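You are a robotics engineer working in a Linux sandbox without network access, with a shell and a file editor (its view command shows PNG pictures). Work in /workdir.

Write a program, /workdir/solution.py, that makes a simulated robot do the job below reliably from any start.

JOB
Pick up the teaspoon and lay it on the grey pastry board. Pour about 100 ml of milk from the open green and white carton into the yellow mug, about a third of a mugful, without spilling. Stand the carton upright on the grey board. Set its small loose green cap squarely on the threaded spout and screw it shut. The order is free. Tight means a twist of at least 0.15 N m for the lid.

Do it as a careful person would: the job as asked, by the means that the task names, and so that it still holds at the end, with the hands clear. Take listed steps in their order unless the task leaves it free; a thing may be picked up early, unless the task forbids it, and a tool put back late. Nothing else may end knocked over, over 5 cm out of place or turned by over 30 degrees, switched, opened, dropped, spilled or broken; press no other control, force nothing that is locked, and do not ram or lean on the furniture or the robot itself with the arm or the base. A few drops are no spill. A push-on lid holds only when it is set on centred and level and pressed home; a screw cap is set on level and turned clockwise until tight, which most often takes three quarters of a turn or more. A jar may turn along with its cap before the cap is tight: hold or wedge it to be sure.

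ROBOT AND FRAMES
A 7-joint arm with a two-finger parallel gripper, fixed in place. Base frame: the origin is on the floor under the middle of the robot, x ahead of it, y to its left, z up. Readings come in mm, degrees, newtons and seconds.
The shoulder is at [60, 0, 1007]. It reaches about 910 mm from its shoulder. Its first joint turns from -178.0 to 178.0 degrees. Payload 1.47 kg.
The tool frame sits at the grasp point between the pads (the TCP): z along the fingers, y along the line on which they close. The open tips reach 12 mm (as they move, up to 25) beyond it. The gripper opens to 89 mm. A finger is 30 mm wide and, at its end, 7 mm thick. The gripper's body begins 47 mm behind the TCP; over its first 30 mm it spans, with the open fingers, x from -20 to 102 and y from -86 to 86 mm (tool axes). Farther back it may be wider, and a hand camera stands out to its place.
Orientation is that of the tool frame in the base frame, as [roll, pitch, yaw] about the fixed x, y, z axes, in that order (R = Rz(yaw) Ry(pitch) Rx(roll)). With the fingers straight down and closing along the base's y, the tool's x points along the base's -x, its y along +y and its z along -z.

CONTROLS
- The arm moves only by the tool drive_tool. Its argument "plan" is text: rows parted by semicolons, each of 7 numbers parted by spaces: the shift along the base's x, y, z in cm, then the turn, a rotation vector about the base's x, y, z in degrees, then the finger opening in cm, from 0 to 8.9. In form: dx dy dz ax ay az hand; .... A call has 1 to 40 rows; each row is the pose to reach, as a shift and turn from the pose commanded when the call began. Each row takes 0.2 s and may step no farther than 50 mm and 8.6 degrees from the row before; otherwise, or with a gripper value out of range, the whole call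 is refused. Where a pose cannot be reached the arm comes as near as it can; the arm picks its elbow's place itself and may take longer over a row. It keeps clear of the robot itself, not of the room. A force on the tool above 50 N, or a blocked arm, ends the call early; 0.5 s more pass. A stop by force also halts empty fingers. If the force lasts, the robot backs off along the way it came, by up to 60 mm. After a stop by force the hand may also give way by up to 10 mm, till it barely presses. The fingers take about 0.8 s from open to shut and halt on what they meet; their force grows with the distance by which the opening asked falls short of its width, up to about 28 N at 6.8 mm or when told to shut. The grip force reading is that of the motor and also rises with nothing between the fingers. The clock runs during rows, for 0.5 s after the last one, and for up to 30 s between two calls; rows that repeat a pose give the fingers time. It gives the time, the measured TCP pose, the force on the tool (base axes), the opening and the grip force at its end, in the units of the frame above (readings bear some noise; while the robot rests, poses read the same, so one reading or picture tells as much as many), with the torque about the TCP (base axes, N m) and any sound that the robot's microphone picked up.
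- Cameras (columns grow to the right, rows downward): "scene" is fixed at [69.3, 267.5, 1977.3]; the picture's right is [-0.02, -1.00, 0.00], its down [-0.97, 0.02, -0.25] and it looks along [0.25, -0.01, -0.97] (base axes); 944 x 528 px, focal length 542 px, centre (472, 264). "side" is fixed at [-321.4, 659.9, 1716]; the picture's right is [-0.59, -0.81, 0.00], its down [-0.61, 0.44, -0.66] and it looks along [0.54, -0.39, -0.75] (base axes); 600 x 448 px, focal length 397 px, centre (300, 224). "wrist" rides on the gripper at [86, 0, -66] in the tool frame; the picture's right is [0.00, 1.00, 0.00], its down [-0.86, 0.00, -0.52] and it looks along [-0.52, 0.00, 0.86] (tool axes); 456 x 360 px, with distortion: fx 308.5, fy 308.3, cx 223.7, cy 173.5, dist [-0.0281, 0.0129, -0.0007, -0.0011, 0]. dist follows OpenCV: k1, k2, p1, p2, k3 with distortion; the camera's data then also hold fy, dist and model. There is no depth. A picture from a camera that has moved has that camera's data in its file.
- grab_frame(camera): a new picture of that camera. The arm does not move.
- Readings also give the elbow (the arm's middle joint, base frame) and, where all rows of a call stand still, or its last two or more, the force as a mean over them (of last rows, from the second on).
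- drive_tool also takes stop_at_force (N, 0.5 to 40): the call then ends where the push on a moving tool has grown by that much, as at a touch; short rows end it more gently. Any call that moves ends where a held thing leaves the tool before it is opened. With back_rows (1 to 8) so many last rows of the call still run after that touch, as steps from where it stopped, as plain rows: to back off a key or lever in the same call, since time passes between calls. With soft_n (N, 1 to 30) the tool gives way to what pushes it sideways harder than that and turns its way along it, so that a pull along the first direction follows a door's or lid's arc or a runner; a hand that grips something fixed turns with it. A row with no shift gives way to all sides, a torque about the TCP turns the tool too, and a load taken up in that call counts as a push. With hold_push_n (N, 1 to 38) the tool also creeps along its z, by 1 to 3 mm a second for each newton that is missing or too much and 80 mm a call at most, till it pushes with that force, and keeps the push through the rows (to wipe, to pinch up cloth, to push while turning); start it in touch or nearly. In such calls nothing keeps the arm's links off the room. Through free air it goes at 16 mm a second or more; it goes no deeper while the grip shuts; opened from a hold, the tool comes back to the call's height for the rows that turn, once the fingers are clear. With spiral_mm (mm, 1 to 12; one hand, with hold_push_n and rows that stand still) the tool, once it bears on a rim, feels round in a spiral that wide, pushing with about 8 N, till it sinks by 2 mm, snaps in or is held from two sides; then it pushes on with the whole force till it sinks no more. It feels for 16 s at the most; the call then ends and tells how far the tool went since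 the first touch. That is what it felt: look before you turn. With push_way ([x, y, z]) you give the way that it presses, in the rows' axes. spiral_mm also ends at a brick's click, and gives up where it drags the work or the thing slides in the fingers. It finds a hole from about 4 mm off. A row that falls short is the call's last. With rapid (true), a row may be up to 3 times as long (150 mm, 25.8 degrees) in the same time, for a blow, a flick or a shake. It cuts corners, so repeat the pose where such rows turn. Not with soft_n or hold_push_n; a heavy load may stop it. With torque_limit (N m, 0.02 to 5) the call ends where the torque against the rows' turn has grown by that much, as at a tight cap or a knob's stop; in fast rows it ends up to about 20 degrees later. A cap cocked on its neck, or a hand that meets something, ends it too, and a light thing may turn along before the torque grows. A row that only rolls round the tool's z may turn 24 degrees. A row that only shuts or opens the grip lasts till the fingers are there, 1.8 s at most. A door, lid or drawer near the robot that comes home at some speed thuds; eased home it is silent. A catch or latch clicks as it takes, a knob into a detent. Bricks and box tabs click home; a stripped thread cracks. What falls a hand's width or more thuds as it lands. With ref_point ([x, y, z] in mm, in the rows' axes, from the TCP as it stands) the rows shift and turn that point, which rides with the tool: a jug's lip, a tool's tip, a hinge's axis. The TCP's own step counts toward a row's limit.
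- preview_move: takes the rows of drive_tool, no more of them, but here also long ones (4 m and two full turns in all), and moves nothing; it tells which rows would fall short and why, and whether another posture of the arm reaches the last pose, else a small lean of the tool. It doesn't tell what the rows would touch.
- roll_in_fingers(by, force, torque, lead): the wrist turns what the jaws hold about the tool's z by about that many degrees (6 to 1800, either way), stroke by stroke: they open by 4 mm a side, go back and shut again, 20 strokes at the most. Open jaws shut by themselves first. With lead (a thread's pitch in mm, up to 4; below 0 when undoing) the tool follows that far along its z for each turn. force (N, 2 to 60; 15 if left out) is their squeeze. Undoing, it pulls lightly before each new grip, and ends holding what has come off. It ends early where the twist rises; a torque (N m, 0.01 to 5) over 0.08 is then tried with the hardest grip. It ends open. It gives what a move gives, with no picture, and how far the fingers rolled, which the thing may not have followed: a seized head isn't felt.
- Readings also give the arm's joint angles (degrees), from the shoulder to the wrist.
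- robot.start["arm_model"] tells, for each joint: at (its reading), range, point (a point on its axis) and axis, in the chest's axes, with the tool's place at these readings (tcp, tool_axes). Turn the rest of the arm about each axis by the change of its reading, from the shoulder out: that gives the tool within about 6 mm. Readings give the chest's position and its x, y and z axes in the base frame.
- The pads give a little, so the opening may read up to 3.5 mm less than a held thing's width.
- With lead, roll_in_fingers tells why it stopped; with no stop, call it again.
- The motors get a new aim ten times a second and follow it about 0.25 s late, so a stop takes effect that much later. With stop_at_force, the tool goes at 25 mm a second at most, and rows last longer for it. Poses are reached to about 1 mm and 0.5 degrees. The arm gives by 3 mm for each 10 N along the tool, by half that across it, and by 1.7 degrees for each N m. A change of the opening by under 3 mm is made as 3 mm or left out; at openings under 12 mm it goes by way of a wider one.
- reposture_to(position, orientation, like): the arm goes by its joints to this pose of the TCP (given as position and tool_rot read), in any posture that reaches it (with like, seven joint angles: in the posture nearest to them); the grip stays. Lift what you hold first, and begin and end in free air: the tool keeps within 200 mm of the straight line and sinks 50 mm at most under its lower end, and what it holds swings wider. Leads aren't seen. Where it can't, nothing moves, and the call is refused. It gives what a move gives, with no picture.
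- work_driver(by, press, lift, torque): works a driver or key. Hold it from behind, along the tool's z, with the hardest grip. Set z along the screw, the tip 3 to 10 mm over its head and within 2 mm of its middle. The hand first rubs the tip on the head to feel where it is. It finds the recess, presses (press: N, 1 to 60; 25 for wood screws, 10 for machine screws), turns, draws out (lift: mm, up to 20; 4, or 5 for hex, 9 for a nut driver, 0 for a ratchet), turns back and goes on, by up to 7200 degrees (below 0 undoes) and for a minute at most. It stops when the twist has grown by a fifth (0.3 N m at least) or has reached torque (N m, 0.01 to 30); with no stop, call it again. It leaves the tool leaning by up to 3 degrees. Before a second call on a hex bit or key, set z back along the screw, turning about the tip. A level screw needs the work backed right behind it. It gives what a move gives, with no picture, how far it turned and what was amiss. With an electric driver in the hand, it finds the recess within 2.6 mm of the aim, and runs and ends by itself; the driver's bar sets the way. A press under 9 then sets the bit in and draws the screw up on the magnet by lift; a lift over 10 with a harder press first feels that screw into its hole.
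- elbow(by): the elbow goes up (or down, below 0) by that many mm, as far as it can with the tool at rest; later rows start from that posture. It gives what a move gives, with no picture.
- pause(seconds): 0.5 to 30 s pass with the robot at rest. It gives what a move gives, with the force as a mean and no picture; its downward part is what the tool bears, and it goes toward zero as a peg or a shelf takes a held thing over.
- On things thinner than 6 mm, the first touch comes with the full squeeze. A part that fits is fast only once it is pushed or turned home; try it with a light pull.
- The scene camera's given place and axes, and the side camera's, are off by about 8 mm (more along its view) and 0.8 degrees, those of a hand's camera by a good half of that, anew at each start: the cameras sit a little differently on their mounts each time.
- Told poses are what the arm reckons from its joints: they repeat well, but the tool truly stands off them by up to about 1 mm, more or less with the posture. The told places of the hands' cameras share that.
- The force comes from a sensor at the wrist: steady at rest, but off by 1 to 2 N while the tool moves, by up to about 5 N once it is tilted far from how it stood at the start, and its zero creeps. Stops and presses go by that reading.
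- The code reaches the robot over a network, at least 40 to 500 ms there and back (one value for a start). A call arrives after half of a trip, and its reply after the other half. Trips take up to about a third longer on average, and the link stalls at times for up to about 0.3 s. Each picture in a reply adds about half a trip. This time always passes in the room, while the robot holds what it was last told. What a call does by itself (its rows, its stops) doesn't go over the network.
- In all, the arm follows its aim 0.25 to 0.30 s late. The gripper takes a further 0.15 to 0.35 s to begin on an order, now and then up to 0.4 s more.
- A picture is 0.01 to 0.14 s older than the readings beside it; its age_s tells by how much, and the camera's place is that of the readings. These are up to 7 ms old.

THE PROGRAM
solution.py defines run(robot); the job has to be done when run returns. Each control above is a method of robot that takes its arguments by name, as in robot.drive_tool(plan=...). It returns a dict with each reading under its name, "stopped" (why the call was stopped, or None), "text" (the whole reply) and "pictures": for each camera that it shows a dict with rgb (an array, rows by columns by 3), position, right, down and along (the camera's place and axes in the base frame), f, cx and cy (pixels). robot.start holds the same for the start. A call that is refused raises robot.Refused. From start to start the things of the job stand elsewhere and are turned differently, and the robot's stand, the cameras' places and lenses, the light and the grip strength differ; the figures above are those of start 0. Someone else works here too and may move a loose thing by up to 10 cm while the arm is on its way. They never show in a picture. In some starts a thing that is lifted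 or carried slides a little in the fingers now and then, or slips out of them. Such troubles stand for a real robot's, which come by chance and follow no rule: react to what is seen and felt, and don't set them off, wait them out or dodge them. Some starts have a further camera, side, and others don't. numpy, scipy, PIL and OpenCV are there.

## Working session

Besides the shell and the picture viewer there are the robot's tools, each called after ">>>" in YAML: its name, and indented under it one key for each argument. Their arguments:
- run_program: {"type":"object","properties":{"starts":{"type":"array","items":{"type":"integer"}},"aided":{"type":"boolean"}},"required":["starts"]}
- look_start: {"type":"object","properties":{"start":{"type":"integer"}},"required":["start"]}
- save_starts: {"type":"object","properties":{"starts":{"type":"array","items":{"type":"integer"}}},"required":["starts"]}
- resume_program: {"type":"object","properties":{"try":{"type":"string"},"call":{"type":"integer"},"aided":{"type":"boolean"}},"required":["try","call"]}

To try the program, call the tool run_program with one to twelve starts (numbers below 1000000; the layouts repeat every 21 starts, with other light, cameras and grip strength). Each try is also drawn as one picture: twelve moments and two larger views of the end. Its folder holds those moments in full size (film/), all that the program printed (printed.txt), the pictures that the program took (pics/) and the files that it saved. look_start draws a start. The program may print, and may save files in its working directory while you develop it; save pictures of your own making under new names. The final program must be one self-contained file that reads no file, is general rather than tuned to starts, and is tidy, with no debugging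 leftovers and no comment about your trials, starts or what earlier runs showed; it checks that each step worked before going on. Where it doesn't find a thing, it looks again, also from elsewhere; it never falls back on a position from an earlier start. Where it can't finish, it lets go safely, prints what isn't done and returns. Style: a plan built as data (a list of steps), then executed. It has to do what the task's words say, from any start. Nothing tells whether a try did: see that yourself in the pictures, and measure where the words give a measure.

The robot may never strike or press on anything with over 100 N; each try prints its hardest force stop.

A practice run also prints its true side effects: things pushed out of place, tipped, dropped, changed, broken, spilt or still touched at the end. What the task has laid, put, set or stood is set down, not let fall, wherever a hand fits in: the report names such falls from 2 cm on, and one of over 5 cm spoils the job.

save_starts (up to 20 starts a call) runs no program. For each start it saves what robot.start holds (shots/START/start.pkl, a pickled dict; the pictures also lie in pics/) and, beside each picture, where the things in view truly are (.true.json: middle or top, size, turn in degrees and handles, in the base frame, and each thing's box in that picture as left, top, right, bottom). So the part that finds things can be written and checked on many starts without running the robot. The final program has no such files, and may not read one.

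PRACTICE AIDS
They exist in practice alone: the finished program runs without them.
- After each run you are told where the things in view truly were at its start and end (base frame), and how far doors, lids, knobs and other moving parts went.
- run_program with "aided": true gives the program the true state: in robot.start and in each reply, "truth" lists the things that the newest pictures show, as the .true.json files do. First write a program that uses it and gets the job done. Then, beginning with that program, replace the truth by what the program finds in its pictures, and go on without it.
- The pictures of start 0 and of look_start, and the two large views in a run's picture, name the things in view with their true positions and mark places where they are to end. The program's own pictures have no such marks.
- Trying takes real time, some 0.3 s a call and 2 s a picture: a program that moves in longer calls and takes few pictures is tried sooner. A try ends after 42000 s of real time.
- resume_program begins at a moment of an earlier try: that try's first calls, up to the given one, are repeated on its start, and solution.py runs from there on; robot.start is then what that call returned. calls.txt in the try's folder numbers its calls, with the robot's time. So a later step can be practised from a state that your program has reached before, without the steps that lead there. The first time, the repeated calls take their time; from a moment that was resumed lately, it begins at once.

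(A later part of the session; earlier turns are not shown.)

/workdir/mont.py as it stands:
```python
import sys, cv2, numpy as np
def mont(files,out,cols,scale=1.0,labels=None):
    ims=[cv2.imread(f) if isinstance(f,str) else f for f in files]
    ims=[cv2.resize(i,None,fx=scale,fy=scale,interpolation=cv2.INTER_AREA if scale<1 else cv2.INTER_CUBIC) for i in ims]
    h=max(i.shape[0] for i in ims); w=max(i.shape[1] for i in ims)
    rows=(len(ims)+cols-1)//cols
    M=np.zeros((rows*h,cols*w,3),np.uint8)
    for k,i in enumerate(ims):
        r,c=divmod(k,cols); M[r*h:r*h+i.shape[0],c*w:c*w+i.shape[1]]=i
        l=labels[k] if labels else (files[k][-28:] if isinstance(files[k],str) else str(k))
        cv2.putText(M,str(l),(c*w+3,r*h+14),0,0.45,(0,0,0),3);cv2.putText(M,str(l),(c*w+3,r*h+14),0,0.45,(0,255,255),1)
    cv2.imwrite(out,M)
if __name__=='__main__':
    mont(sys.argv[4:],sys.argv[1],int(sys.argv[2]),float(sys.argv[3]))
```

```bash
cd /workdir && sed -n 400,780p src/e_job.py; cat src/w_dev.py
```

```text
            raise Failed("the cap is no longer where it was")
        grasp = at_height(cap, floor + TIP_REACH + 1.5)
        axes = self.freest_axes(grasp, [arm.outward(cap) + sign * angle
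                                        for angle in range(30, 151, 10) for sign in (1, -1)])
        height = next((z for z in range(int(floor) + 125, int(CLEAR_HEIGHT), 30)
                       if all(self.clearance(at_height(cap, z), hand_axes(azimuth)) > 20
                              for azimuth in range(0, 360, 30))), CLEAR_HEIGHT)
        arm.opening = CAP_OPENING
        self.travel(at_height(cap, height), axes)
        self.cap = self.centre_from_both_sides(cap, height, arm.roll, lambda view: find_cap(view, cap, 60, floor))
        if self.cap is None:
            raise Failed("the cap is no longer where it was")
        grasp = at_height(self.cap, grasp[2])
        arm.move(grasp + 45 * UP)
        seen = find_cap(self.view(), grasp, 40, floor)
        if seen is None or level_distance(seen, grasp) > 4:
            raise Failed("the cap is no longer where it was")
        arm.move(grasp + 15 * UP)
        arm.move(grasp, step=4, stop_at_force=3)
        self.put_back = lambda: self.release_small(grasp[2], CAP_OPENING, grasp)
        arm.grip(SHUT)
        self.lift_small("cap", 23, 30, CAP_OPENING)

    def set_cap_on(self):
        arm = self.arm
        if self.cap_turned is not None:
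            return
        self.hover_over_carton()
        if not self.on_board(self.carton[0], 50):
            self.stand_carton()
        self.pick_up_cap()
        foot = self.spout_foot()
        self.seat_cap(foot)
        self.cap_turned, self.carton = 0.0, (at_height(arm.position, foot[2]), self.carton[1])
        self.put_back = lambda: arm.grip(CAP_OPENING)
        self.cap_turned += arm.twist(150, 8, press=8, torque=0.1)[0]
        self.let_go()

    def seat_cap(self, foot):
        """Touch the spout lightly and correct by what the camera sees, until the cap sinks over it."""
        arm = self.arm
        axes = hand_axes(arm.azimuth)
        on_flange = foot[2] + FLANGE_HEIGHT + TIP_REACH
        centred, on_rim = at_height(foot, on_flange + 27), -np.inf
        for aim in CAP_AIMS:
            arm.move(centred + axes[:, :2] @ aim, axes, step=12)
            if not (23 < arm.width < 30 and arm.lower_to_touch(on_flange - 3, 2, 3)):
                raise Failed("the cap did not meet the spout")
            offset, sunk = cap_offset(self.view(), foot)
            touched = arm.position
            if sunk and touched[2] < on_rim - 0.7 * CAP_SINK:
                return
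            on_rim = touched[2]
            arm.move(touched + 7 * UP, step=10)
            if touched[2] < on_flange + 5 and not sunk:
                raise Failed("the cap has slid up in the fingers")
            centred = at_height(centred if offset is None else touched - offset, touched[2] + 7)
        raise Failed("the cap does not go over the spout")

    def spout_foot(self):
        """With the cap in hand, find the carton's axis and wind the hand back for screwing."""
        def finder(view):
            found = find_carton(view, self.arm.position, 130, BOARD_TOP)
            self.carton = found or self.carton
            return found and found[0]

        for _ in range(3):
            foot = self.carton[0]
            self.travel(at_height(foot, CLEAR_HEIGHT + 5), hand_axes(self.arm.outward(foot) - 20), step=35)
            foot = self.centre_from_both_sides(foot, CLEAR_HEIGHT + 5, -155, finder)
            if foot is not None:
                return foot
        raise Failed("the spout cannot be made out")

    def tighten_cap(self):
        """Grip the cap anew, clear of the carton, and turn it while pressing the carton onto the board.
        A cap that binds early is turned back until it sits square."""
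        reseated = False
        for _ in range(6):
            self.grip_cap_on_spout()
            press = CAP_PRESS + (7 if self.cap_turned > 450 else 0)
            turned, tight = self.arm.twist(200, 5, press, CAP_TORQUE)
            self.cap_turned += turned
            if tight and self.cap_turned < 190 and not reseated:
                self.arm.twist(-self.cap_turned - 30, 8, press / 2, 2 * CAP_TORQUE)
                self.cap_turned, reseated, tight = 0.0, True, False
            self.let_go()
            if tight:
                return
        raise Failed("the cap does not come tight")

    def sight_capped_carton(self):
        foot = self.carton[0]
        view = self.look(foot + CARTON_HEIGHT * UP, 170)
        if find_carton(view, foot, 130, foot[2]):
            self.cap_turned = self.cap = None
            raise Failed("the cap is not on the spout")
        found = find_capped_carton(view, foot, 130, foot[2])
        if found is None:
            raise Failed("the capped carton cannot be made out")
        if level_distance(found, foot) > 3:
            self.carton = found, self.carton[1]

    def grip_cap_on_spout(self):
        arm = self.arm
        self.sight_capped_carton()
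        foot = self.carton[0]
        grasp = foot + (CARTON_HEIGHT + TIP_REACH - 4.5) * UP
        arm.opening = CAP_OPENING
        arm.move(grasp + 35 * UP, hand_axes(arm.outward(foot) + 100))
        self.put_back = lambda: arm.grip(CAP_OPENING)
        arm.move(grasp, step=8, stop_at_force=4)
        arm.grip(SHUT)
        if not 23 < arm.width < 30:
            raise Failed("the cap is not in the fingers")

    def screw_cap(self):
        self.set_cap_on()
        self.tighten_cap()

    def check_all(self):
        try:
            self.check_spoon(self.spoon[0], 110)
        except Failed:
            self.lay_spoon()
        self.sight_capped_carton()
        if not self.on_board(self.carton[0], 35):
            raise Failed("the carton does not stand on the board")
        self.arm.rise(CLEAR_HEIGHT + 90)


class Stream:
    """The milk that has run out, reckoned for many guesses of the tilt at which it began to. The force
    sensor shifts with every move, so the guesses are judged by the loss of weight within each hold."""

    def __init__(self, onset, clock, tilt):
        self.onsets = onset + np.linspace(-10, 10, 501)
        self.doubt = 3 * np.log1p((self.onsets - onset) ** 2 / 0.4)
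        self.poured = np.zeros_like(self.onsets)
        self.clock, self.tilt = clock, tilt
        self.holds = []

    def heads(self):
        return np.maximum(self.tilt - self.onsets - self.poured / ML_PER_DEGREE, 0)

    def run_until(self, clock, tilt):
        steps = 20
        fade = 2 * FLOW_GAIN / ML_PER_DEGREE * max(clock - self.clock, 0) / steps
        for self.tilt in np.linspace(self.tilt, tilt, steps):
            self.poured += ML_PER_DEGREE * self.heads() * (1 - (1 + fade * self.heads() ** 2) ** -0.5)
        self.clock = clock

    def tipped(self, clock, tilt, rows):
        """Take in a move of so many rows whose call has ended at this time."""
        self.run_until(clock - 0.2 - 0.17 * rows, self.tilt)
        self.run_until(clock - 0.2 - 0.03 * rows, tilt)
        self.holds.append([])

    def weighed(self, clock, load):
        """Take in a weighing. Returns the likeliest amount poured, its flow, and the tilt past the level."""
        self.run_until(clock - 0.25, self.tilt)
        self.holds[-1].append(load * ML_PER_NEWTON + self.poured)
        misfit = self.doubt + sum(3 * np.log1p((hold - np.mean(hold, 0)) ** 2 / 18).sum(0) for hold in self.holds)
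        odds = np.exp((misfit.min() - misfit) / 2)
        poured, head = (np.average(values, weights=odds) for values in (self.poured, self.heads()))
        return poured, FLOW_GAIN * head ** 3, head


class Pour:
    """One pour: the side grip, the tipping over the mug, and the way back."""

    def __init__(self, job, views):
        """The fixed cameras' views are from before the mug was last measured."""
        self.job, self.arm = job, job.arm
        self.earlier_views = [views]
        self.foot, side = job.carton
        self.azimuth = nearest_angle(side, job.along + SIDE_GRIP_TURN, 90)
        self.slide = np.zeros(4)
        self.print = None
        self.tilt = 0.0

    def held(self, grip_point, axes):
        """The tool's pose that puts the carton's axis through the point, however it has slid in the fingers."""
        turned = axes @ turn([0, 1, 0], -self.slide[3])
        return grip_point - SIDE_GRIP_SHORT * axes[:, 2] - turned @ self.slide[:3], turned

    def standing(self, lift=0.0, back=0.0):
        point = self.foot + (SIDE_GRIP_HEIGHT + lift) * UP - back * heading(self.azimuth)
        return self.held(point, hand_axes(self.azimuth, 90))

    def tipped(self, tilt, lift=0.0):
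        """The lip a little short of the mug's middle, as low as the carton's underside allows."""
        across = heading(self.job.along + 90)
        tip = turn(heading(self.job.along), -tilt)
        lip = tip @ ((CARTON_HEIGHT - SIDE_GRIP_HEIGHT) * UP + SPOUT_RADIUS * across)
        underside = (np.linspace(0, CARTON_ROOF + 1, 50)[:, None] * UP - SIDE_GRIP_HEIGHT * UP
                     + CARTON_HALF * across) @ tip.T - lip
        short = 14.0
        floor = np.where(underside @ across - short > -MUG_RADIUS - 11, MUG_RIM + 7, WORKTOP + 25)
        lip_place = at_height(self.job.mug - short * across, np.max(floor - underside[:, 2]) + lift)
        return self.held(lip_place - lip, tip @ hand_axes(self.job.along, 90))

    def staged(self):
        return at_height(self.tipped(70)[0], WORKTOP + 185), self.held(self.foot, hand_axes(self.job.along, 90))[1]

    def track(self):
        slide = self.print.slide(self.job.view(), self.arm.position, self.arm.axes)
        if slide is None or np.abs(slide).max() > 16:
            raise Failed("the carton has slid too far in the fingers")
        moved, self.slide = np.abs(slide - self.slide).max() > 1.5, slide
        return moved

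    def tip_to(self, tilt, rows, wait=0):
        path = [self.tipped(self.tilt)] * wait + [self.tipped(self.tilt + share * (tilt - self.tilt))
                                                  for share in eased(rows)]
        self.tilt = tilt
        stop = self.arm.follow(path)
        if stop:
            raise Failed(f"the tipping was stopped ({stop})")

    def run(self, amount):
        job, arm = self.job, self.arm
        position, axes = self.standing(back=105)
        arm.move(at_height(position, CLEAR_HEIGHT), hand_axes(self.azimuth, 50))
        arm.move(position + 90 * UP, axes)
        arm.move(position)
        self.earlier_views.append(job.fixed_views())
        self.lift_carton()
        onset = self.onset(np.mean(job.carton_weights))

        arm.move(*self.staged(), step=25, spin=4)
        views = job.fixed_views()
        for earlier in self.earlier_views:
            shifts = (mug_shift(earlier[name], views[name], job.mug) for name in views)
            self.trust_mug(next((shift for shift in shifts if shift is not None), 0) <= 6)
        self.track()
        self.tilt = min(onset - 14, 72)
        arm.move(*self.tipped(self.tilt, lift=15), step=10, spin=5)
        self.track()
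        arm.move(*self.tipped(self.tilt), step=6, spin=2)
        self.tip_to(onset - 2, 9)
        self.keep_aim()
        earlier = [self.earlier_views[-1]["scene"], views["scene"]]
        self.trust_mug(new_yellow(earlier, View(arm.picture("scene")), job.mug) < 1000)
        job.carton_weights, job.has_poured = [], True
        self.flow(amount, onset)

    def lift_carton(self):
        job, arm = self.job, self.arm
        job.put_back = self.withdraw
        arm.move(self.standing(back=45)[0], step=25)
        arm.move(self.standing()[0], step=10, stop_at_force=5)
        empty = arm.weigh()
        arm.grip(CARTON_OPENING)
        self.print = Print(job.view(), arm.position, arm.axes)
        job.put_back = self.stand_again
        arm.move(self.standing(lift=45)[0], step=12)
        weight = arm.weigh() - empty
        if weight < 1.2:
            raise Failed("the carton did not come up")
        self.track()
        job.carton_weights.append(weight)

    def trust_mug(self, seems_in_place):
        """Break off if the mug seems moved, unless a close look has shown that same doubt to be groundless."""
        job = self.job
        if not seems_in_place and (job.doubted_mug is None or level_distance(job.doubted_mug, job.mug) > 4):
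            job.doubted_mug = job.mug
            raise Failed("the mug seems to have been moved")

    def keep_aim(self):
        for _ in range(4):
            if not self.track():
                return
            self.tip_to(self.tilt, 3)

    @staticmethod
    def onset(weight):
        """The tilt at which the milk reaches the lip, from the carton's shape."""
        milk = (weight - EMPTY_CARTON_WEIGHT) * ML_PER_NEWTON
        return np.interp(milk, [150, 340, 480, 640, 770, 835, 900], [95.8, 89.8, 85.2, 80, 75, 70, 60])

    def flow(self, amount, onset):
        """Tip so far that the amount will run out, hold still while it does, and tip back."""
        job, arm = self.job, self.arm
        stream = Stream(onset, arm.reading["clock"], self.true_tilt())
        before, rows = job.milk, 6
        tilt = onset + amount / ML_PER_DEGREE + 2.6
        while tilt < 125:
            self.tip_to(tilt, rows)
            stream.tipped(arm.reading["clock"], self.true_tilt(), rows)
            for count in range(1, 30):
                load = arm.weigh(0.5)
                poured, rate, head = stream.weighed(arm.reading["clock"], load)
                job.milk = before + poured
                wait = max((amount - poured) / max(rate, 2.0) - 1.0, 0)
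                DEBUG.append(('flow', self.true_tilt(), arm.reading["clock"], load * 99, rate, poured))
                if wait < 1.4 and count > 1:
                    job.milk += rate * (wait + 1.0)
                    self.tip_to(tilt - 13, 4, wait=round(wait / 0.2))
                    return
                if count > 3 and wait > 3 and (rate < 2.2 or (count % 4 == 0 and self.track())):
                    break
            tilt, rows = tilt + max((amount - poured) / ML_PER_DEGREE + 2.6 - head, 0), 4
        raise Failed("the carton has run dry")

    def true_tilt(self):
        return np.degrees(np.arccos((self.arm.axes @ turn([0, 1, 0], self.slide[3]))[2, 0]))

    def right_carton(self):
        """From wherever the carton is, bring it upright over its place."""
        if self.tilt:
            if self.tilt > 78:
                self.tip_to(min(self.tilt - 5, 78), 4)
            self.arm.hold_still(3)
            self.arm.move(*self.staged(), step=10, spin=5)
            self.tilt = 0.0
        if level_distance(self.arm.position, self.foot) > 40:
            self.arm.move(self.standing(lift=73)[0], self.standing()[1], step=25, spin=4)
            self.arm.move(*self.standing(lift=45), step=15)

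    def stand_again(self):
        self.right_carton()
        slide = self.print.slide(self.job.view(), self.arm.position, self.arm.axes)
        if slide is not None:
            self.slide = slide
            self.arm.move(*self.standing(lift=25), step=12, spin=3)
        self.job.set_down(self.standing()[0][2], 4, 2.5)
        self.job.put_back = self.withdraw
        self.withdraw()

    def withdraw(self):
        arm = self.arm
        arm.grip(OPEN)
        backed = at_height(self.foot - 112 * heading(self.azimuth), arm.position[2])
        arm.move(arm.position - 60 * heading(self.azimuth), step=20)
        arm.move(at_height(backed, self.foot[2] + 195), hand_axes(self.azimuth, 90))
        arm.move(at_height(backed, CLEAR_HEIGHT), hand_axes(self.azimuth, 50))
        arm.move(at_height(self.foot, CLEAR_HEIGHT), hand_axes(self.azimuth + 45, CAMERA_LEAN))


# The steps in their order: what each does, the method that does it, and how often it may be tried.
PLAN = [
    ("find the board", Job.locate_board, 2),
    ("survey the worktop", Job.survey, 2),
    ("stand the carton on the board", Job.stand_carton, 6),
    ("lay the spoon on the board", Job.lay_spoon, 10),
    ("pour the milk", Job.pour_milk, 10),
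    ("screw the cap on", Job.screw_cap, 8),
    ("check the result", Job.check_all, 2),
]


def carry_out(job, name, step, tries):
    """Run a step until it has worked, each time beginning and ending with an empty hand."""
    for _ in range(tries):
        try:
            job.let_go()
            step(job)
            job.let_go()
            return True
        except (Failed, job.robot.Refused) as trouble:
            print(f"{name}: {trouble}")
    return False


def run(robot):
    warnings.filterwarnings("ignore", message="Gimbal lock")
    job = Job(robot)
    for index, (name, step, tries) in enumerate(PLAN):
        if not carry_out(job, name, step, tries):
            carry_out(job, "let go", Job.let_go, 3)
            print("not done: " + "; ".join(entry[0] for entry in PLAN[index:]))
            return
    print("all done")

# ======================================================== DEV WRAPPER
import pickle, sys, time, traceback
np.set_printoptions(precision=1, suppress=True, linewidth=170)
def _truth(r):
    t = r.get('truth') or []
    if isinstance(t, dict): t = t.get('things', sum((v if isinstance(v, list) else v.get('things', []) for v in t.values()), []))
    return {x['name']: x for x in t}
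def _stack():
    f = sys._getframe(2); out = []
    while f:
        if f.f_code.co_name in ('carry_out',): break
        out.append(f.f_code.co_name); f = f.f_back
    return '<'.join(o for o in out if o not in ('picture', 'follow', '<lambda>', '<genexpr>', '<dictcomp>'))
class Spy:
    def __init__(s, r):
        s.r = r; s.start = r.start; s.Refused = r.Refused; s.T = _truth(r.start); s.n = 0; s.log = []; s.last = r.start; s.rel = None
        for c, p in r.start['pictures'].items(): s.keep(p, c, 'start', r.start)
    def keep(s, p, c, tag, r):
        p = dict(p); p.update(cam=c, tag=tag, n=s.n, truth=dict(s.T), tcp=s.last['position'], rot=s.last['tool_rot'], width=s.last['gripper_width'])
        pickle.dump(p, open('pics.pkl', 'ab'))
    def __getattr__(s, k):
        def f(**kw):
            st = _stack(); dbg = [d for d in DEBUG if not (isinstance(d, tuple) and isinstance(d[0], np.ndarray))]; del DEBUG[:]
            for d in dbg:
                if isinstance(d, tuple) and d[0] in (('flow', 'milk', 'newyellow') if not DRY else ()): print('  ', d[0], np.round(np.array(d[1:], float), 1))
                if isinstance(d, tuple) and d[0] == 'capoff' and 0: print('   capoff z%.1f %.2f %.2f | %.2f %.2f' % (s.last['position'][2], *d[1:]))
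            try: r = getattr(s.r, k)(**kw)
            except s.Refused as e:
                print('  REFUSED', s.n, k, st, e); raise
            s.n += 1; T = _truth(r)
            s.log.append(dict(n=s.n, k=k, stack=st, kw=kw, debug=dbg, r={a: b for a, b in r.items() if a != 'pictures'}))
            if 'position' in r: s.last = r
            held = s.last['gripper_force'] > 5
            if 'position' in r:
                R = Rotation.from_euler('xyz', r['tool_rot'], degrees=True).as_matrix()
                for n in ('teaspoon', 'milk carton', 'mug', 'lid', 'pastry board'):
                    if n in T and n in s.T and not held and 'grip<' not in st:
                        d = np.array(T[n]['centre']) - s.T[n]['centre']
                        if np.abs(d).max() > 3 and (n in s.seen_free): print('  !! moved', n, d, 'call', s.n, st)
                s.seen_free = {n for n in T} if not held else set()
                if r['stopped'] and not any(x in st for x in ('lower_to_touch', 'twist')): print('  stop', s.n, st, r['stopped'][:110])
                if r.get('heard'): print('  heard', s.n, st, r['heard'])
            s.T.update(T)
            if k == 'grab_frame': s.keep(r['pictures'][kw['camera']], kw['camera'], st, r)
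            hook = globals().get('HOOK')
            return hook(s, k, st, kw, r) if hook else r
        return f
    seen_free = set()
if DRY:
    Pour.onset = staticmethod(lambda w: 80.0)
    def _flow(self, amount, onset):
        self.job.milk += amount
        return amount
    Pour.flow = _flow
    milk_volume = lambda view, mug: 100.0
_carry = carry_out
def carry_out(job, name, step, tries):
    ok = _carry(job, name, step, tries)
    s = job.robot; T = s.T; msg = ''
    try:
        if T:
            if job.carton: msg += ' carton %s' % (job.carton[0] - T['milk carton']['centre'])[:2]
            if job.mug is not None: msg += ' mug %s' % (job.mug - T['mug']['centre'] + 19.5 * heading(T['mug']['yaw']))[:2]
            if job.spoon: msg += ' spoon %s' % (job.spoon[0] - T['teaspoon']['centre'])[:2]
    except Exception as e: msg += repr(e)
    if not ok or name in ('check the result',): print('[%d %.0fs] %s %s%s' % (s.n, s.last['clock'], name, 'ok' if ok else 'FAILED', msg), 'turned %.0f' % job.cap_turned if job.cap_turned else '')
    return ok
_run = run
def run(robot):
    spy = Spy(robot)
    try: _run(spy)
    finally: pickle.dump(spy.log, open('log.pkl', 'wb'))
```

```bash
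cd /workdir && cat runs/032_start133/printed.txt; cat lg.py; cat dev.py; cat show.py; python3 lg.py 032_start133 0 130 | cut -c1-220
```

```text
  stop 38 move<travel<lay_spoon stopped in row 11: the held thing left the tool; the commanded pose is now the measured one
lay the spoon on the board: the spoon has not been laid on the board
  stop 53 move<lay_spoon stopped in row 7: the force on the tool changed by as much as was asked; the commanded pose now lies on the ro
pour the milk: the carton did not come up
pour the milk: the carton has slid too far in the fingers
pour the milk: the mug cannot be made out from above
  !! moved milk carton [22. -1.  0.] call 156 move<lift_carton<run<pour_milk
  stop 160 move<lift_carton<run<pour_milk stopped in row 5: the held thing left the tool; the commanded pose is now the measured one
pour the milk: the hand did not get where it was sent (stopped in row 5: the held thing left the tool; the commanded pose is now the measured one)
  !! moved milk carton [ 8. -1.  1.] call 202 move<lift_carton<run<pour_milk
  stop 206 move<lift_carton<run<pour_milk stopped in row 4: the held thing left the tool; the commanded pose is now the measured one
pour the milk: the hand did not get where it was sent (stopped in row 4: the held thing left the tool; the commanded pose is now the measured one)
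milk in the mug: about 100 ml
screw the cap on: the cap is no longer where it was
screw the cap on: the cap is no longer where it was
screw the cap on: the cap is no longer where it was
screw the cap on: the cap is no longer where it was
screw the cap on: the cap is no longer where it was
screw the cap on: the cap is no longer where it was
screw the cap on: the cap is no longer where it was
screw the cap on: the cap is no longer where it was
[360 704s] screw the cap on FAILED carton [-0.4 10.3] mug [6.5 6.8] spoon [-2.2  3.7] 
not done: screw the cap on; check the result
import sys
from dev import *
def fmt(d):
    if isinstance(d,tuple): return '('+' '.join(x if isinstance(x,str) else ('%.2f'%x if np.ndim(x)==0 and x is not None else str(x)) for x in d)+')'
    return '%.2f'%d
L=log(sys.argv[1]); flt=sys.argv[2]; 
T={}
for l in L:
    r=l['r']
    for t in r.get('truth') or []: T[t['name']]=t
    if (flt[0].isdigit() and int(flt)<=l['n']<=int(sys.argv[3])) or (not flt[0].isdigit() and any(a in l['stack'] for a in flt.split(','))):
        s=''
        if 'position' in r:
            s='%s F%s tz%.2f w%.1f J7 %.0f'%(np.array(r['position']),np.array(r['wrist_force']),r['ft_torque'][2],r['gripper_width'],r['joint angles'][6])
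            if r['stopped']: s+=' STOP '+r['stopped'][11:45]
            if 'lid' in T and 'milk carton' in T and ('cap' in l['stack']):
                a,b=T['lid'],T['milk carton']; s+=' | cap-box %s t%d box %s y%d t%d rel %d'%(np.array(a['centre'])-b['centre'],a['tilt'],b['centre'][:2],b['yaw'],b['tilt'],(b['yaw']-a['yaw'])%360)
        print(l['n'],'<'.join(l['stack'].split('<')[:3])[:44],s,' '.join(fmt(d) for d in l['debug'][-3:]))
import pickle, numpy as np, glob, cv2
from scipy.spatial.transform import Rotation as Rot
from mont import mont
np.set_printoptions(precision=1,suppress=True,linewidth=170)
def pics(d):
    out=[]
    with open(f'/workdir/runs/{d}/pics.pkl','rb') as f:
        while True:
            try: out.append(pickle.load(f))
            except EOFError: return out
def tag(P,t,c='wrist'): return [p for p in P if p['tag']==t and p['cam']==c]
def log(d): return pickle.load(open(f'/workdir/runs/{d}/log.pkl','rb'))
def bgr(p): return p['rgb'][...,::-1].copy()
RUNS=sorted([d.split('/')[-1] for d in glob.glob('/workdir/runs/01[01]_start*') if not d.endswith('.png')],key=lambda s:int(s.split('start')[1]))
def sheet(t,out,k=-1,cols=4,scale=1.0,cam='wrist',runs=None):
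    L=[(d,tag(pics(d),t,cam)) for d in runs or RUNS]; L=[(d,p[k]) for d,p in L if p]
    mont([bgr(p) for d,p in L],out,cols,scale,[d+' '+t for d,p in L])
def fix_of(d):
    import per
    P=[p for p in pics(d) if p['cam']=='wrist' and ('survey' in p['tag'] or 'locate_board' in p['tag'] or 'look_into' in p['tag'])][:7]
    T=P[1]['truth']; ua=T['mug']['yaw']; c=per.at_height(np.array(T['pastry board']['centre'])+370*per.heading(ua)+50*per.heading(ua+90),845)
    return per.calibrate_hand_camera(P,c)
import sys
from dev import *
d=sys.argv[1]; P=pics(d)
sel=[p for p in P if (len(sys.argv)<3 or any(a in p['tag'] for a in sys.argv[2].split(',')))]
a,b=(int(sys.argv[3]),int(sys.argv[4])) if len(sys.argv)>4 else (0,12)
sel=sel[a:b]
for p in sel: print(p['n'],p['cam'],p['tag'],p['tcp'])
mont([cv2.resize(bgr(p),(456,360)) if p['cam']!='wrist' else bgr(p) for p in sel],'v/show.png',4,1.0 if len(sel)<=8 else 0.85,[f"{p['n']} {p['tag']}" for p in sel])
1 move<rise<locate_board [  95.3  305.3 1279.4] F[ 0.1  0.1 -0.2] tz0.00 w88.8 J7 -97 
2 unfold<locate_board [ 236.3  363.9 1271.3] F[ 0.2 -0.2 -0.4] tz0.01 w88.8 J7 30 
3 locate_board  
4 move<travel<look [ 498.9  134.3 1224.4] F[ 0.2  0.  -0.2] tz0.01 w88.8 J7 -17 
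5 look<survey  
6 move<travel<look [ 566.7  172.4 1222.2] F[ 0.2 -0.1 -0.7] tz0.01 w88.8 J7 -23 
7 look<survey  
8 move<travel<look [ 553.7  104.8 1191.4] F[ 0.1 -0.2  0.2] tz0.01 w88.8 J7 62 
9 look<survey  
10 move<travel<look [ 468.   265.5 1175.8] F[0.3 0.  0.2] tz0.00 w88.8 J7 -96 
11 look<survey  
12 move<travel<hover_over_carton [ 438.7  172.6 1149.9] F[ 0.  -0.2 -0.6] tz0.01 w88.8 J7 -40 (mug 0.50) -0.23 (1.00 0.76)
13 view<hover_over_carton<stand_carton  
14 move<stand_carton [ 438.2  172.4 1150.6] F[ 0.3 -0.1 -0.2] tz0.02 w88.8 J7 -41 1.10 (0.99 0.91)
15 move<stand_carton [ 438.7  172.2 1041.7] F[ 0.2  0.1 -0.4] tz0.00 w88.8 J7 -46 
16 weigh<stand_carton [ 438.7  172.2 1041.9] F[ 0.   0.  -0.5] tz0.00 w88.8 J7 -46 
17 hold_still<grip<stand_carton [ 438.8  172.  1042.2] F[ 0.1 -0.5  0.3] tz-0.01 w66.0 J7 -46 
18 move<stand_carton [ 438.7  171.9 1111.7] F[-0.1 -0.2 -4.7] tz0.00 w66.0 J7 -42 
19 weigh<stand_carton [ 438.8  171.8 1111.8] F[-0.1 -0.2 -4.8] tz-0.01 w66.0 J7 -42 
20 move<stand_carton [ 323.9  323.5 1111.6] F[ 0.1 -0.2 -4.5] tz0.01 w66.0 J7 -19 
21 move<release_carton_top<let_go [ 323.5  323.6 1089.1] F[ 0.1  0.2 -4.5] tz0.00 w66.0 J7 -20 
22 lower_to_touch<set_down<release_carton_top [ 324.3  323.6 1049.2] F[ 0.   0.1 -2.9] tz-0.01 w66.0 J7 -21 STOP row 13: the force on the tool chan 
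23 hold_still<grip<release_carton_top [ 324.2  323.6 1049.2] F[-0.1 -0.2 -0.6] tz-0.01 w88.8 J7 -21 
24 move<rise<let_go [ 323.7  323.1 1150.1] F[-0.1  0.  -0.8] tz-0.01 w88.8 J7 -18 
25 move<travel<hover_over_carton [ 324.1  324.1 1149.8] F[ 0.   0.  -0.6] tz0.00 w88.8 J7 -19 
26 view<hover_over_carton<stand_carton  
27 move<travel<look [ 560.9  162.8 1149.9] F[ 0.  -0.2 -0.2] tz0.02 w88.8 J7 2 0.99 (0.99 0.89)
28 move<travel<look [ 560.7  164.  1018.7] F[ 0.2 -0.3  0. ] tz0.03 w88.8 J7 1 
29 look<look_into_mug<lay_spoon  
30 move<travel<lay_spoon [ 596.2  174.1 1020.2] F[-0.1  0.   0. ] tz0.00 w24.4 J7 -119 1.19 (mug 0.79) (spoon 0.89)
31 view<lay_spoon  
32 move<lay_spoon [596.5 173.4 976.3] F[-0.1  0.3  0.2] tz0.00 w24.4 J7 -120 0.54
33 move<lay_spoon [596.6 173.3 951. ] F[-0.3 -0.1  0.1] tz0.00 w24.4 J7 -120 
34 hold_still<grip<lay_spoon [596.6 173.3 951. ] F[-0.1  0.   0.1] tz0.00 w6.8 J7 -120 
35 lift_small<lay_spoon [596.  173.4 996.3] F[-0.3  0.  -0.4] tz0.00 w6.8 J7 -119 
36 move<rise<travel [ 586.6  170.2 1150. ] F[-0.1  0.  -0.4] tz-0.01 w6.8 J7 -119 
37 move<travel<lay_spoon [ 195.6  504.3 1149.6] F[ 0.  -0.1 -0.4] tz0.00 w6.8 J7 -55 
38 move<travel<lay_spoon [195.9 503.6 912.1] F[ 0.1  0.1 -0.1] tz-0.01 w0.0 J7 -54 STOP row 11: the held thing left the to 
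39 hold_still<grip<release_small [196.1 503.5 912.4] F[-0.2  0.   0.1] tz0.00 w24.0 J7 -54 
40 move<rise<let_go [ 195.2  503.4 1149.6] F[-0.1 -0.1 -0.4] tz0.00 w24.0 J7 -54 
41 move<travel<look [186.  465.6 985.9] F[ 0.   0.  -0.7] tz-0.01 w88.8 J7 -12 
42 look<sight_spoon<check_spoon  
43 move<rise<let_go [ 186.2  465.5 1149.9] F[-0.1  0.  -0.8] tz-0.02 w88.8 J7 -9 (spoon 0.84)
44 move<travel<look [ 559.2  162.2 1150.6] F[-0.2 -0.1 -0.3] tz-0.01 w88.8 J7 1 
45 move<travel<look [ 559.4  162.  1018.2] F[ 0.1 -0.2 -0.1] tz0.01 w88.8 J7 0 
46 look<look_into_mug<lay_spoon  
47 move<rise<travel [ 559.2  161.9 1150.2] F[ 0.1  0.  -0.5] tz0.00 w88.8 J7 0 1.35 (mug 0.88) (spoon 0.49)
48 move<travel<look [ 185.6  466.4 1149.3] F[ 0.2  0.2 -1.1] tz0.01 w88.8 J7 -8 
49 move<travel<look [184.8 464.8 986.2] F[ 0.1  0.2 -0.5] tz0.00 w88.8 J7 -11 
50 look<sight_spoon<lay_spoon  
51 move<travel<lay_spoon [184.8 526.2 947.7] F[-0.3  0.   0. ] tz0.00 w24.0 J7 -51 (spoon 0.85)
52 move<lay_spoon [184.5 526.1 902.8] F[ 0.2 -0.2  0.4] tz0.00 w24.0 J7 -51 
53 move<lay_spoon [184.3 526.2 878. ] F[-0.4 -0.2  0.2] tz0.00 w24.0 J7 -50 STOP row 7: the force on the tool chang 
54 hold_still<grip<lay_spoon [184.3 526.2 878. ] F[ 0.   0.1 -0.1] tz0.01 w7.2 J7 -50 
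55 lift_small<lay_spoon [184.1 525.5 923. ] F[-0.3  0.1 -0.6] tz-0.01 w7.2 J7 -51 
56 move<travel<lay_spoon [196.  503.4 905.9] F[ 0.  -0.1 -0.4] tz0.00 w7.2 J7 -53 
57 move<travel<release_small [195.7 503.8 901.8] F[-0.4  0.  -0.2] tz0.00 w7.2 J7 -53 
58 lower_to_touch<set_down<release_small [195.9 504.6 878.1] F[-0.3 -0.2  0.3] tz0.01 w7.2 J7 -52 STOP row 12: the force on the tool chan 
59 hold_still<grip<release_small [195.5 504.  877.8] F[-0.2  0.   0.1] tz0.00 w24.0 J7 -52 
60 move<rise<let_go [ 195.5  504.1 1150.6] F[-0.1  0.2 -0.2] tz0.00 w24.0 J7 -54 
61 move<travel<look [185.7 465.2 985.7] F[-0.3  0.1 -0.6] tz-0.03 w88.8 J7 -13 
62 look<sight_spoon<check_spoon  
63 move<rise<let_go [ 185.5  465.9 1150.5] F[-0.1  0.1 -0.9] tz-0.02 w88.8 J7 -9 (spoon 0.85)
64 fixed_views<pour_milk  
65 fixed_views<pour_milk  
66 move<travel<look [ 559.9  160.7 1149.1] F[-0.1 -0.2 -0.2] tz0.02 w88.8 J7 1 
67 move<travel<look [ 559.2  161.9 1018.5] F[ 0.1 -0.2 -0.2] tz0.02 w88.8 J7 1 
68 look<look_into_mug<pour_milk  
69 move<travel<look [ 559.   162.2 1018.5] F[ 0.1 -0.2 -0.3] tz0.02 w88.8 J7 1 1.25 (mug 0.89) (spoon 0.49)
70 look<look_into_mug<measure_milk  
71 move<rise<travel [ 558.7  161.7 1149.4] F[ 0.  -0.2 -0.5] tz0.02 w88.8 J7 0 0.86 1.26 (mug 0.89)
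72 move<travel<hover_over_carton [ 323.4  323.1 1150.2] F[-0.1  0.  -0.6] tz-0.01 w88.8 J7 -20 
73 view<hover_over_carton<stand_carton  
74 move<run<pour_milk [ 224.2  376.1 1150. ] F[ 0.4 -0.7  0.2] tz0.06 w88.8 J7 104 1.03 (0.99 0.89)
75 move<run<pour_milk [ 223.2  376.5 1047.3] F[ 0.9 -0.8  0. ] tz0.07 w88.8 J7 142 
76 move<run<pour_milk [223.8 375.1 956.6] F[ 0.8 -0.8 -0.3] tz0.08 w88.8 J7 154 
77 fixed_views<run<pour_milk  
78 fixed_views<run<pour_milk  
79 move<lift_carton<run [277.4 347.6 957.3] F[ 0.6 -0.7 -0.1] tz0.07 w88.8 J7 152 
80 move<lift_carton<run [316.6 326.5 956.6] F[ 0.7 -0.8  0. ] tz0.09 w88.8 J7 152 
81 weigh<lift_carton<run [316.3 326.7 956.6] F[ 0.6 -0.9  0. ] tz0.10 w88.8 J7 152 
82 hold_still<grip<lift_carton [315.8 326.9 956.9] F[ 0.5 -0.6 -0.3] tz0.08 w66.4 J7 152 
83 view<lift_carton<run  
84 move<lift_carton<run [ 316.8  325.9 1002.5] F[ 0.5 -1.5 -0.5] tz0.09 w66.0 J7 145 
85 weigh<lift_carton<run [ 316.7  326.  1002.5] F[ 0.8 -1.6 -0.7] tz0.08 w66.0 J7 145 
86 view<stand_again<let_go  
87 lower_to_touch<set_down<stand_again [ 316.5  325.8 1002.4] F[ 0.4 -1.1 -0.6] tz0.09 w66.0 J7 145 STOP row 2: the force on the tool chang 0.87 0.65
88 lower_to_touch<set_down<stand_again [ 316.4  325.8 1002.4] F[ 0.5 -0.4 -0.7] tz0.06 w66.0 J7 145 STOP row 2: the force on the tool chang 
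89 hold_still<grip<withdraw [ 316.3  325.9 1002.3] F[ 0.8 -1.   0. ] tz0.10 w88.8 J7 145 
90 move<withdraw<stand_again [ 263.   354.7 1002.7] F[ 0.9 -1.   0.1] tz0.11 w88.8 J7 147 
91 move<withdraw<stand_again [ 223.7  375.8 1046.8] F[ 0.8 -1.  -0.1] tz0.11 w88.8 J7 142 
92 move<withdraw<stand_again [ 224.5  376.  1149.9] F[ 0.3 -0.4  0. ] tz0.05 w88.8 J7 115 
93 move<withdraw<stand_again [ 322.   322.8 1150.1] F[-0.2 -0.4 -1. ] tz0.03 w88.8 J7 51 
94 fixed_views<pour_milk  
95 fixed_views<pour_milk  
96 move<travel<look [ 559.9  162.1 1150.2] F[ 0.  -0.1 -0.1] tz0.01 w88.8 J7 11 
97 move<travel<look [ 559.1  162.4 1017.9] F[ 0.2 -0.2 -0.2] tz0.02 w88.8 J7 11 
98 look<look_into_mug<pour_milk  
99 move<travel<look [ 559.1  162.3 1018. ] F[ 0.2 -0.1 -0.3] tz0.02 w88.8 J7 11 1.30 (mug 0.89) (spoon 0.49)
100 look<look_into_mug<measure_milk  
101 move<rise<travel [ 559.9  162.1 1149.9] F[ 0.  -0.3 -0.2] tz0.02 w88.8 J7 10 0.86 1.11 (mug 0.90)
102 move<travel<hover_over_carton [ 321.6  323.3 1149.8] F[ 0.1  0.1 -0.7] tz0.00 w88.8 J7 -2 
103 view<hover_over_carton<stand_carton  
104 move<travel<hover_over_carton [ 332.2  316.7 1150.5] F[-0.1  0.2 -0.7] tz-0.02 w88.8 J7 -4 0.88 (0.99 0.93)
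105 view<hover_over_carton<stand_carton  
106 move<run<pour_milk [ 232.7  367.2 1149.9] F[ 0.3 -0.5  0. ] tz0.06 w88.8 J7 111 0.93 (1.00 0.90)
107 move<run<pour_milk [ 232.4  366.8 1046.9] F[ 0.7 -0.8 -0.3] tz0.10 w88.8 J7 144 
108 move<run<pour_milk [233.  367.9 956.3] F[ 0.8 -0.9 -0.2] tz0.10 w88.8 J7 156 
109 fixed_views<run<pour_milk  
110 fixed_views<run<pour_milk  
111 move<lift_carton<run [285.5 339.8 957.7] F[ 0.7 -0.9 -0.3] tz0.11 w88.8 J7 154 
112 move<lift_carton<run [326.  320.4 956.9] F[ 0.8 -0.8 -0.3] tz0.07 w88.8 J7 152 
113 weigh<lift_carton<run [325.8 320.5 956.9] F[ 0.6 -0.8 -0.1] tz0.10 w88.8 J7 152 
114 hold_still<grip<lift_carton [326.5 320.1 957. ] F[ 0.7 -1.3  0.7] tz0.08 w66.4 J7 152 
115 view<lift_carton<run  
116 move<lift_carton<run [ 326.   320.8 1002.1] F[ 0.8 -0.7 -4.1] tz0.07 w66.4 J7 146 
117 weigh<lift_carton<run [ 326.   320.8 1002.1] F[ 0.8 -0.8 -4.3] tz0.07 w66.4 J7 146 
118 view<track<lift_carton  
119 view<stand_again<let_go  0.77 0.02
120 move<stand_again<let_go [326.1 320.5 998.6] F[ 0.9 -1.1 -4.4] tz0.10 w66.4 J7 146 0.02
121 lower_to_touch<set_down<stand_again [325.4 321.  973.8] F[ 0.5 -1.  -3.9] tz0.12 w66.4 J7 150 STOP row 9: the force on the tool chang 
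122 hold_still<grip<withdraw [325.5 320.9 973.8] F[ 1.1 -0.7 -0.2] tz0.05 w88.8 J7 150 
123 move<withdraw<stand_again [272.2 347.9 973.8] F[ 0.9 -0.7 -0.3] tz0.06 w88.8 J7 152 
124 move<withdraw<stand_again [ 231.9  367.4 1047.3] F[ 1.1 -0.9 -0.2] tz0.07 w88.8 J7 143 
125 move<withdraw<stand_again [ 233.   366.8 1150.4] F[ 0.2 -0.4 -0.2] tz0.05 w88.8 J7 111 
126 move<withdraw<stand_again [ 332.8  317.4 1149.6] F[ 0.1  0.  -0.3] tz0.00 w88.8 J7 43 
127 fixed_views<pour_milk  
128 fixed_views<pour_milk  
129 move<travel<look [ 559.1  161.4 1149.8] F[ 0.1 -0.1 -0.6] tz0.02 w88.8 J7 6 
130 move<travel<look [ 558.   162.4 1018.3] F[ 0.  -0.1 -0.3] tz0.01 w88.8 J7 8 
```

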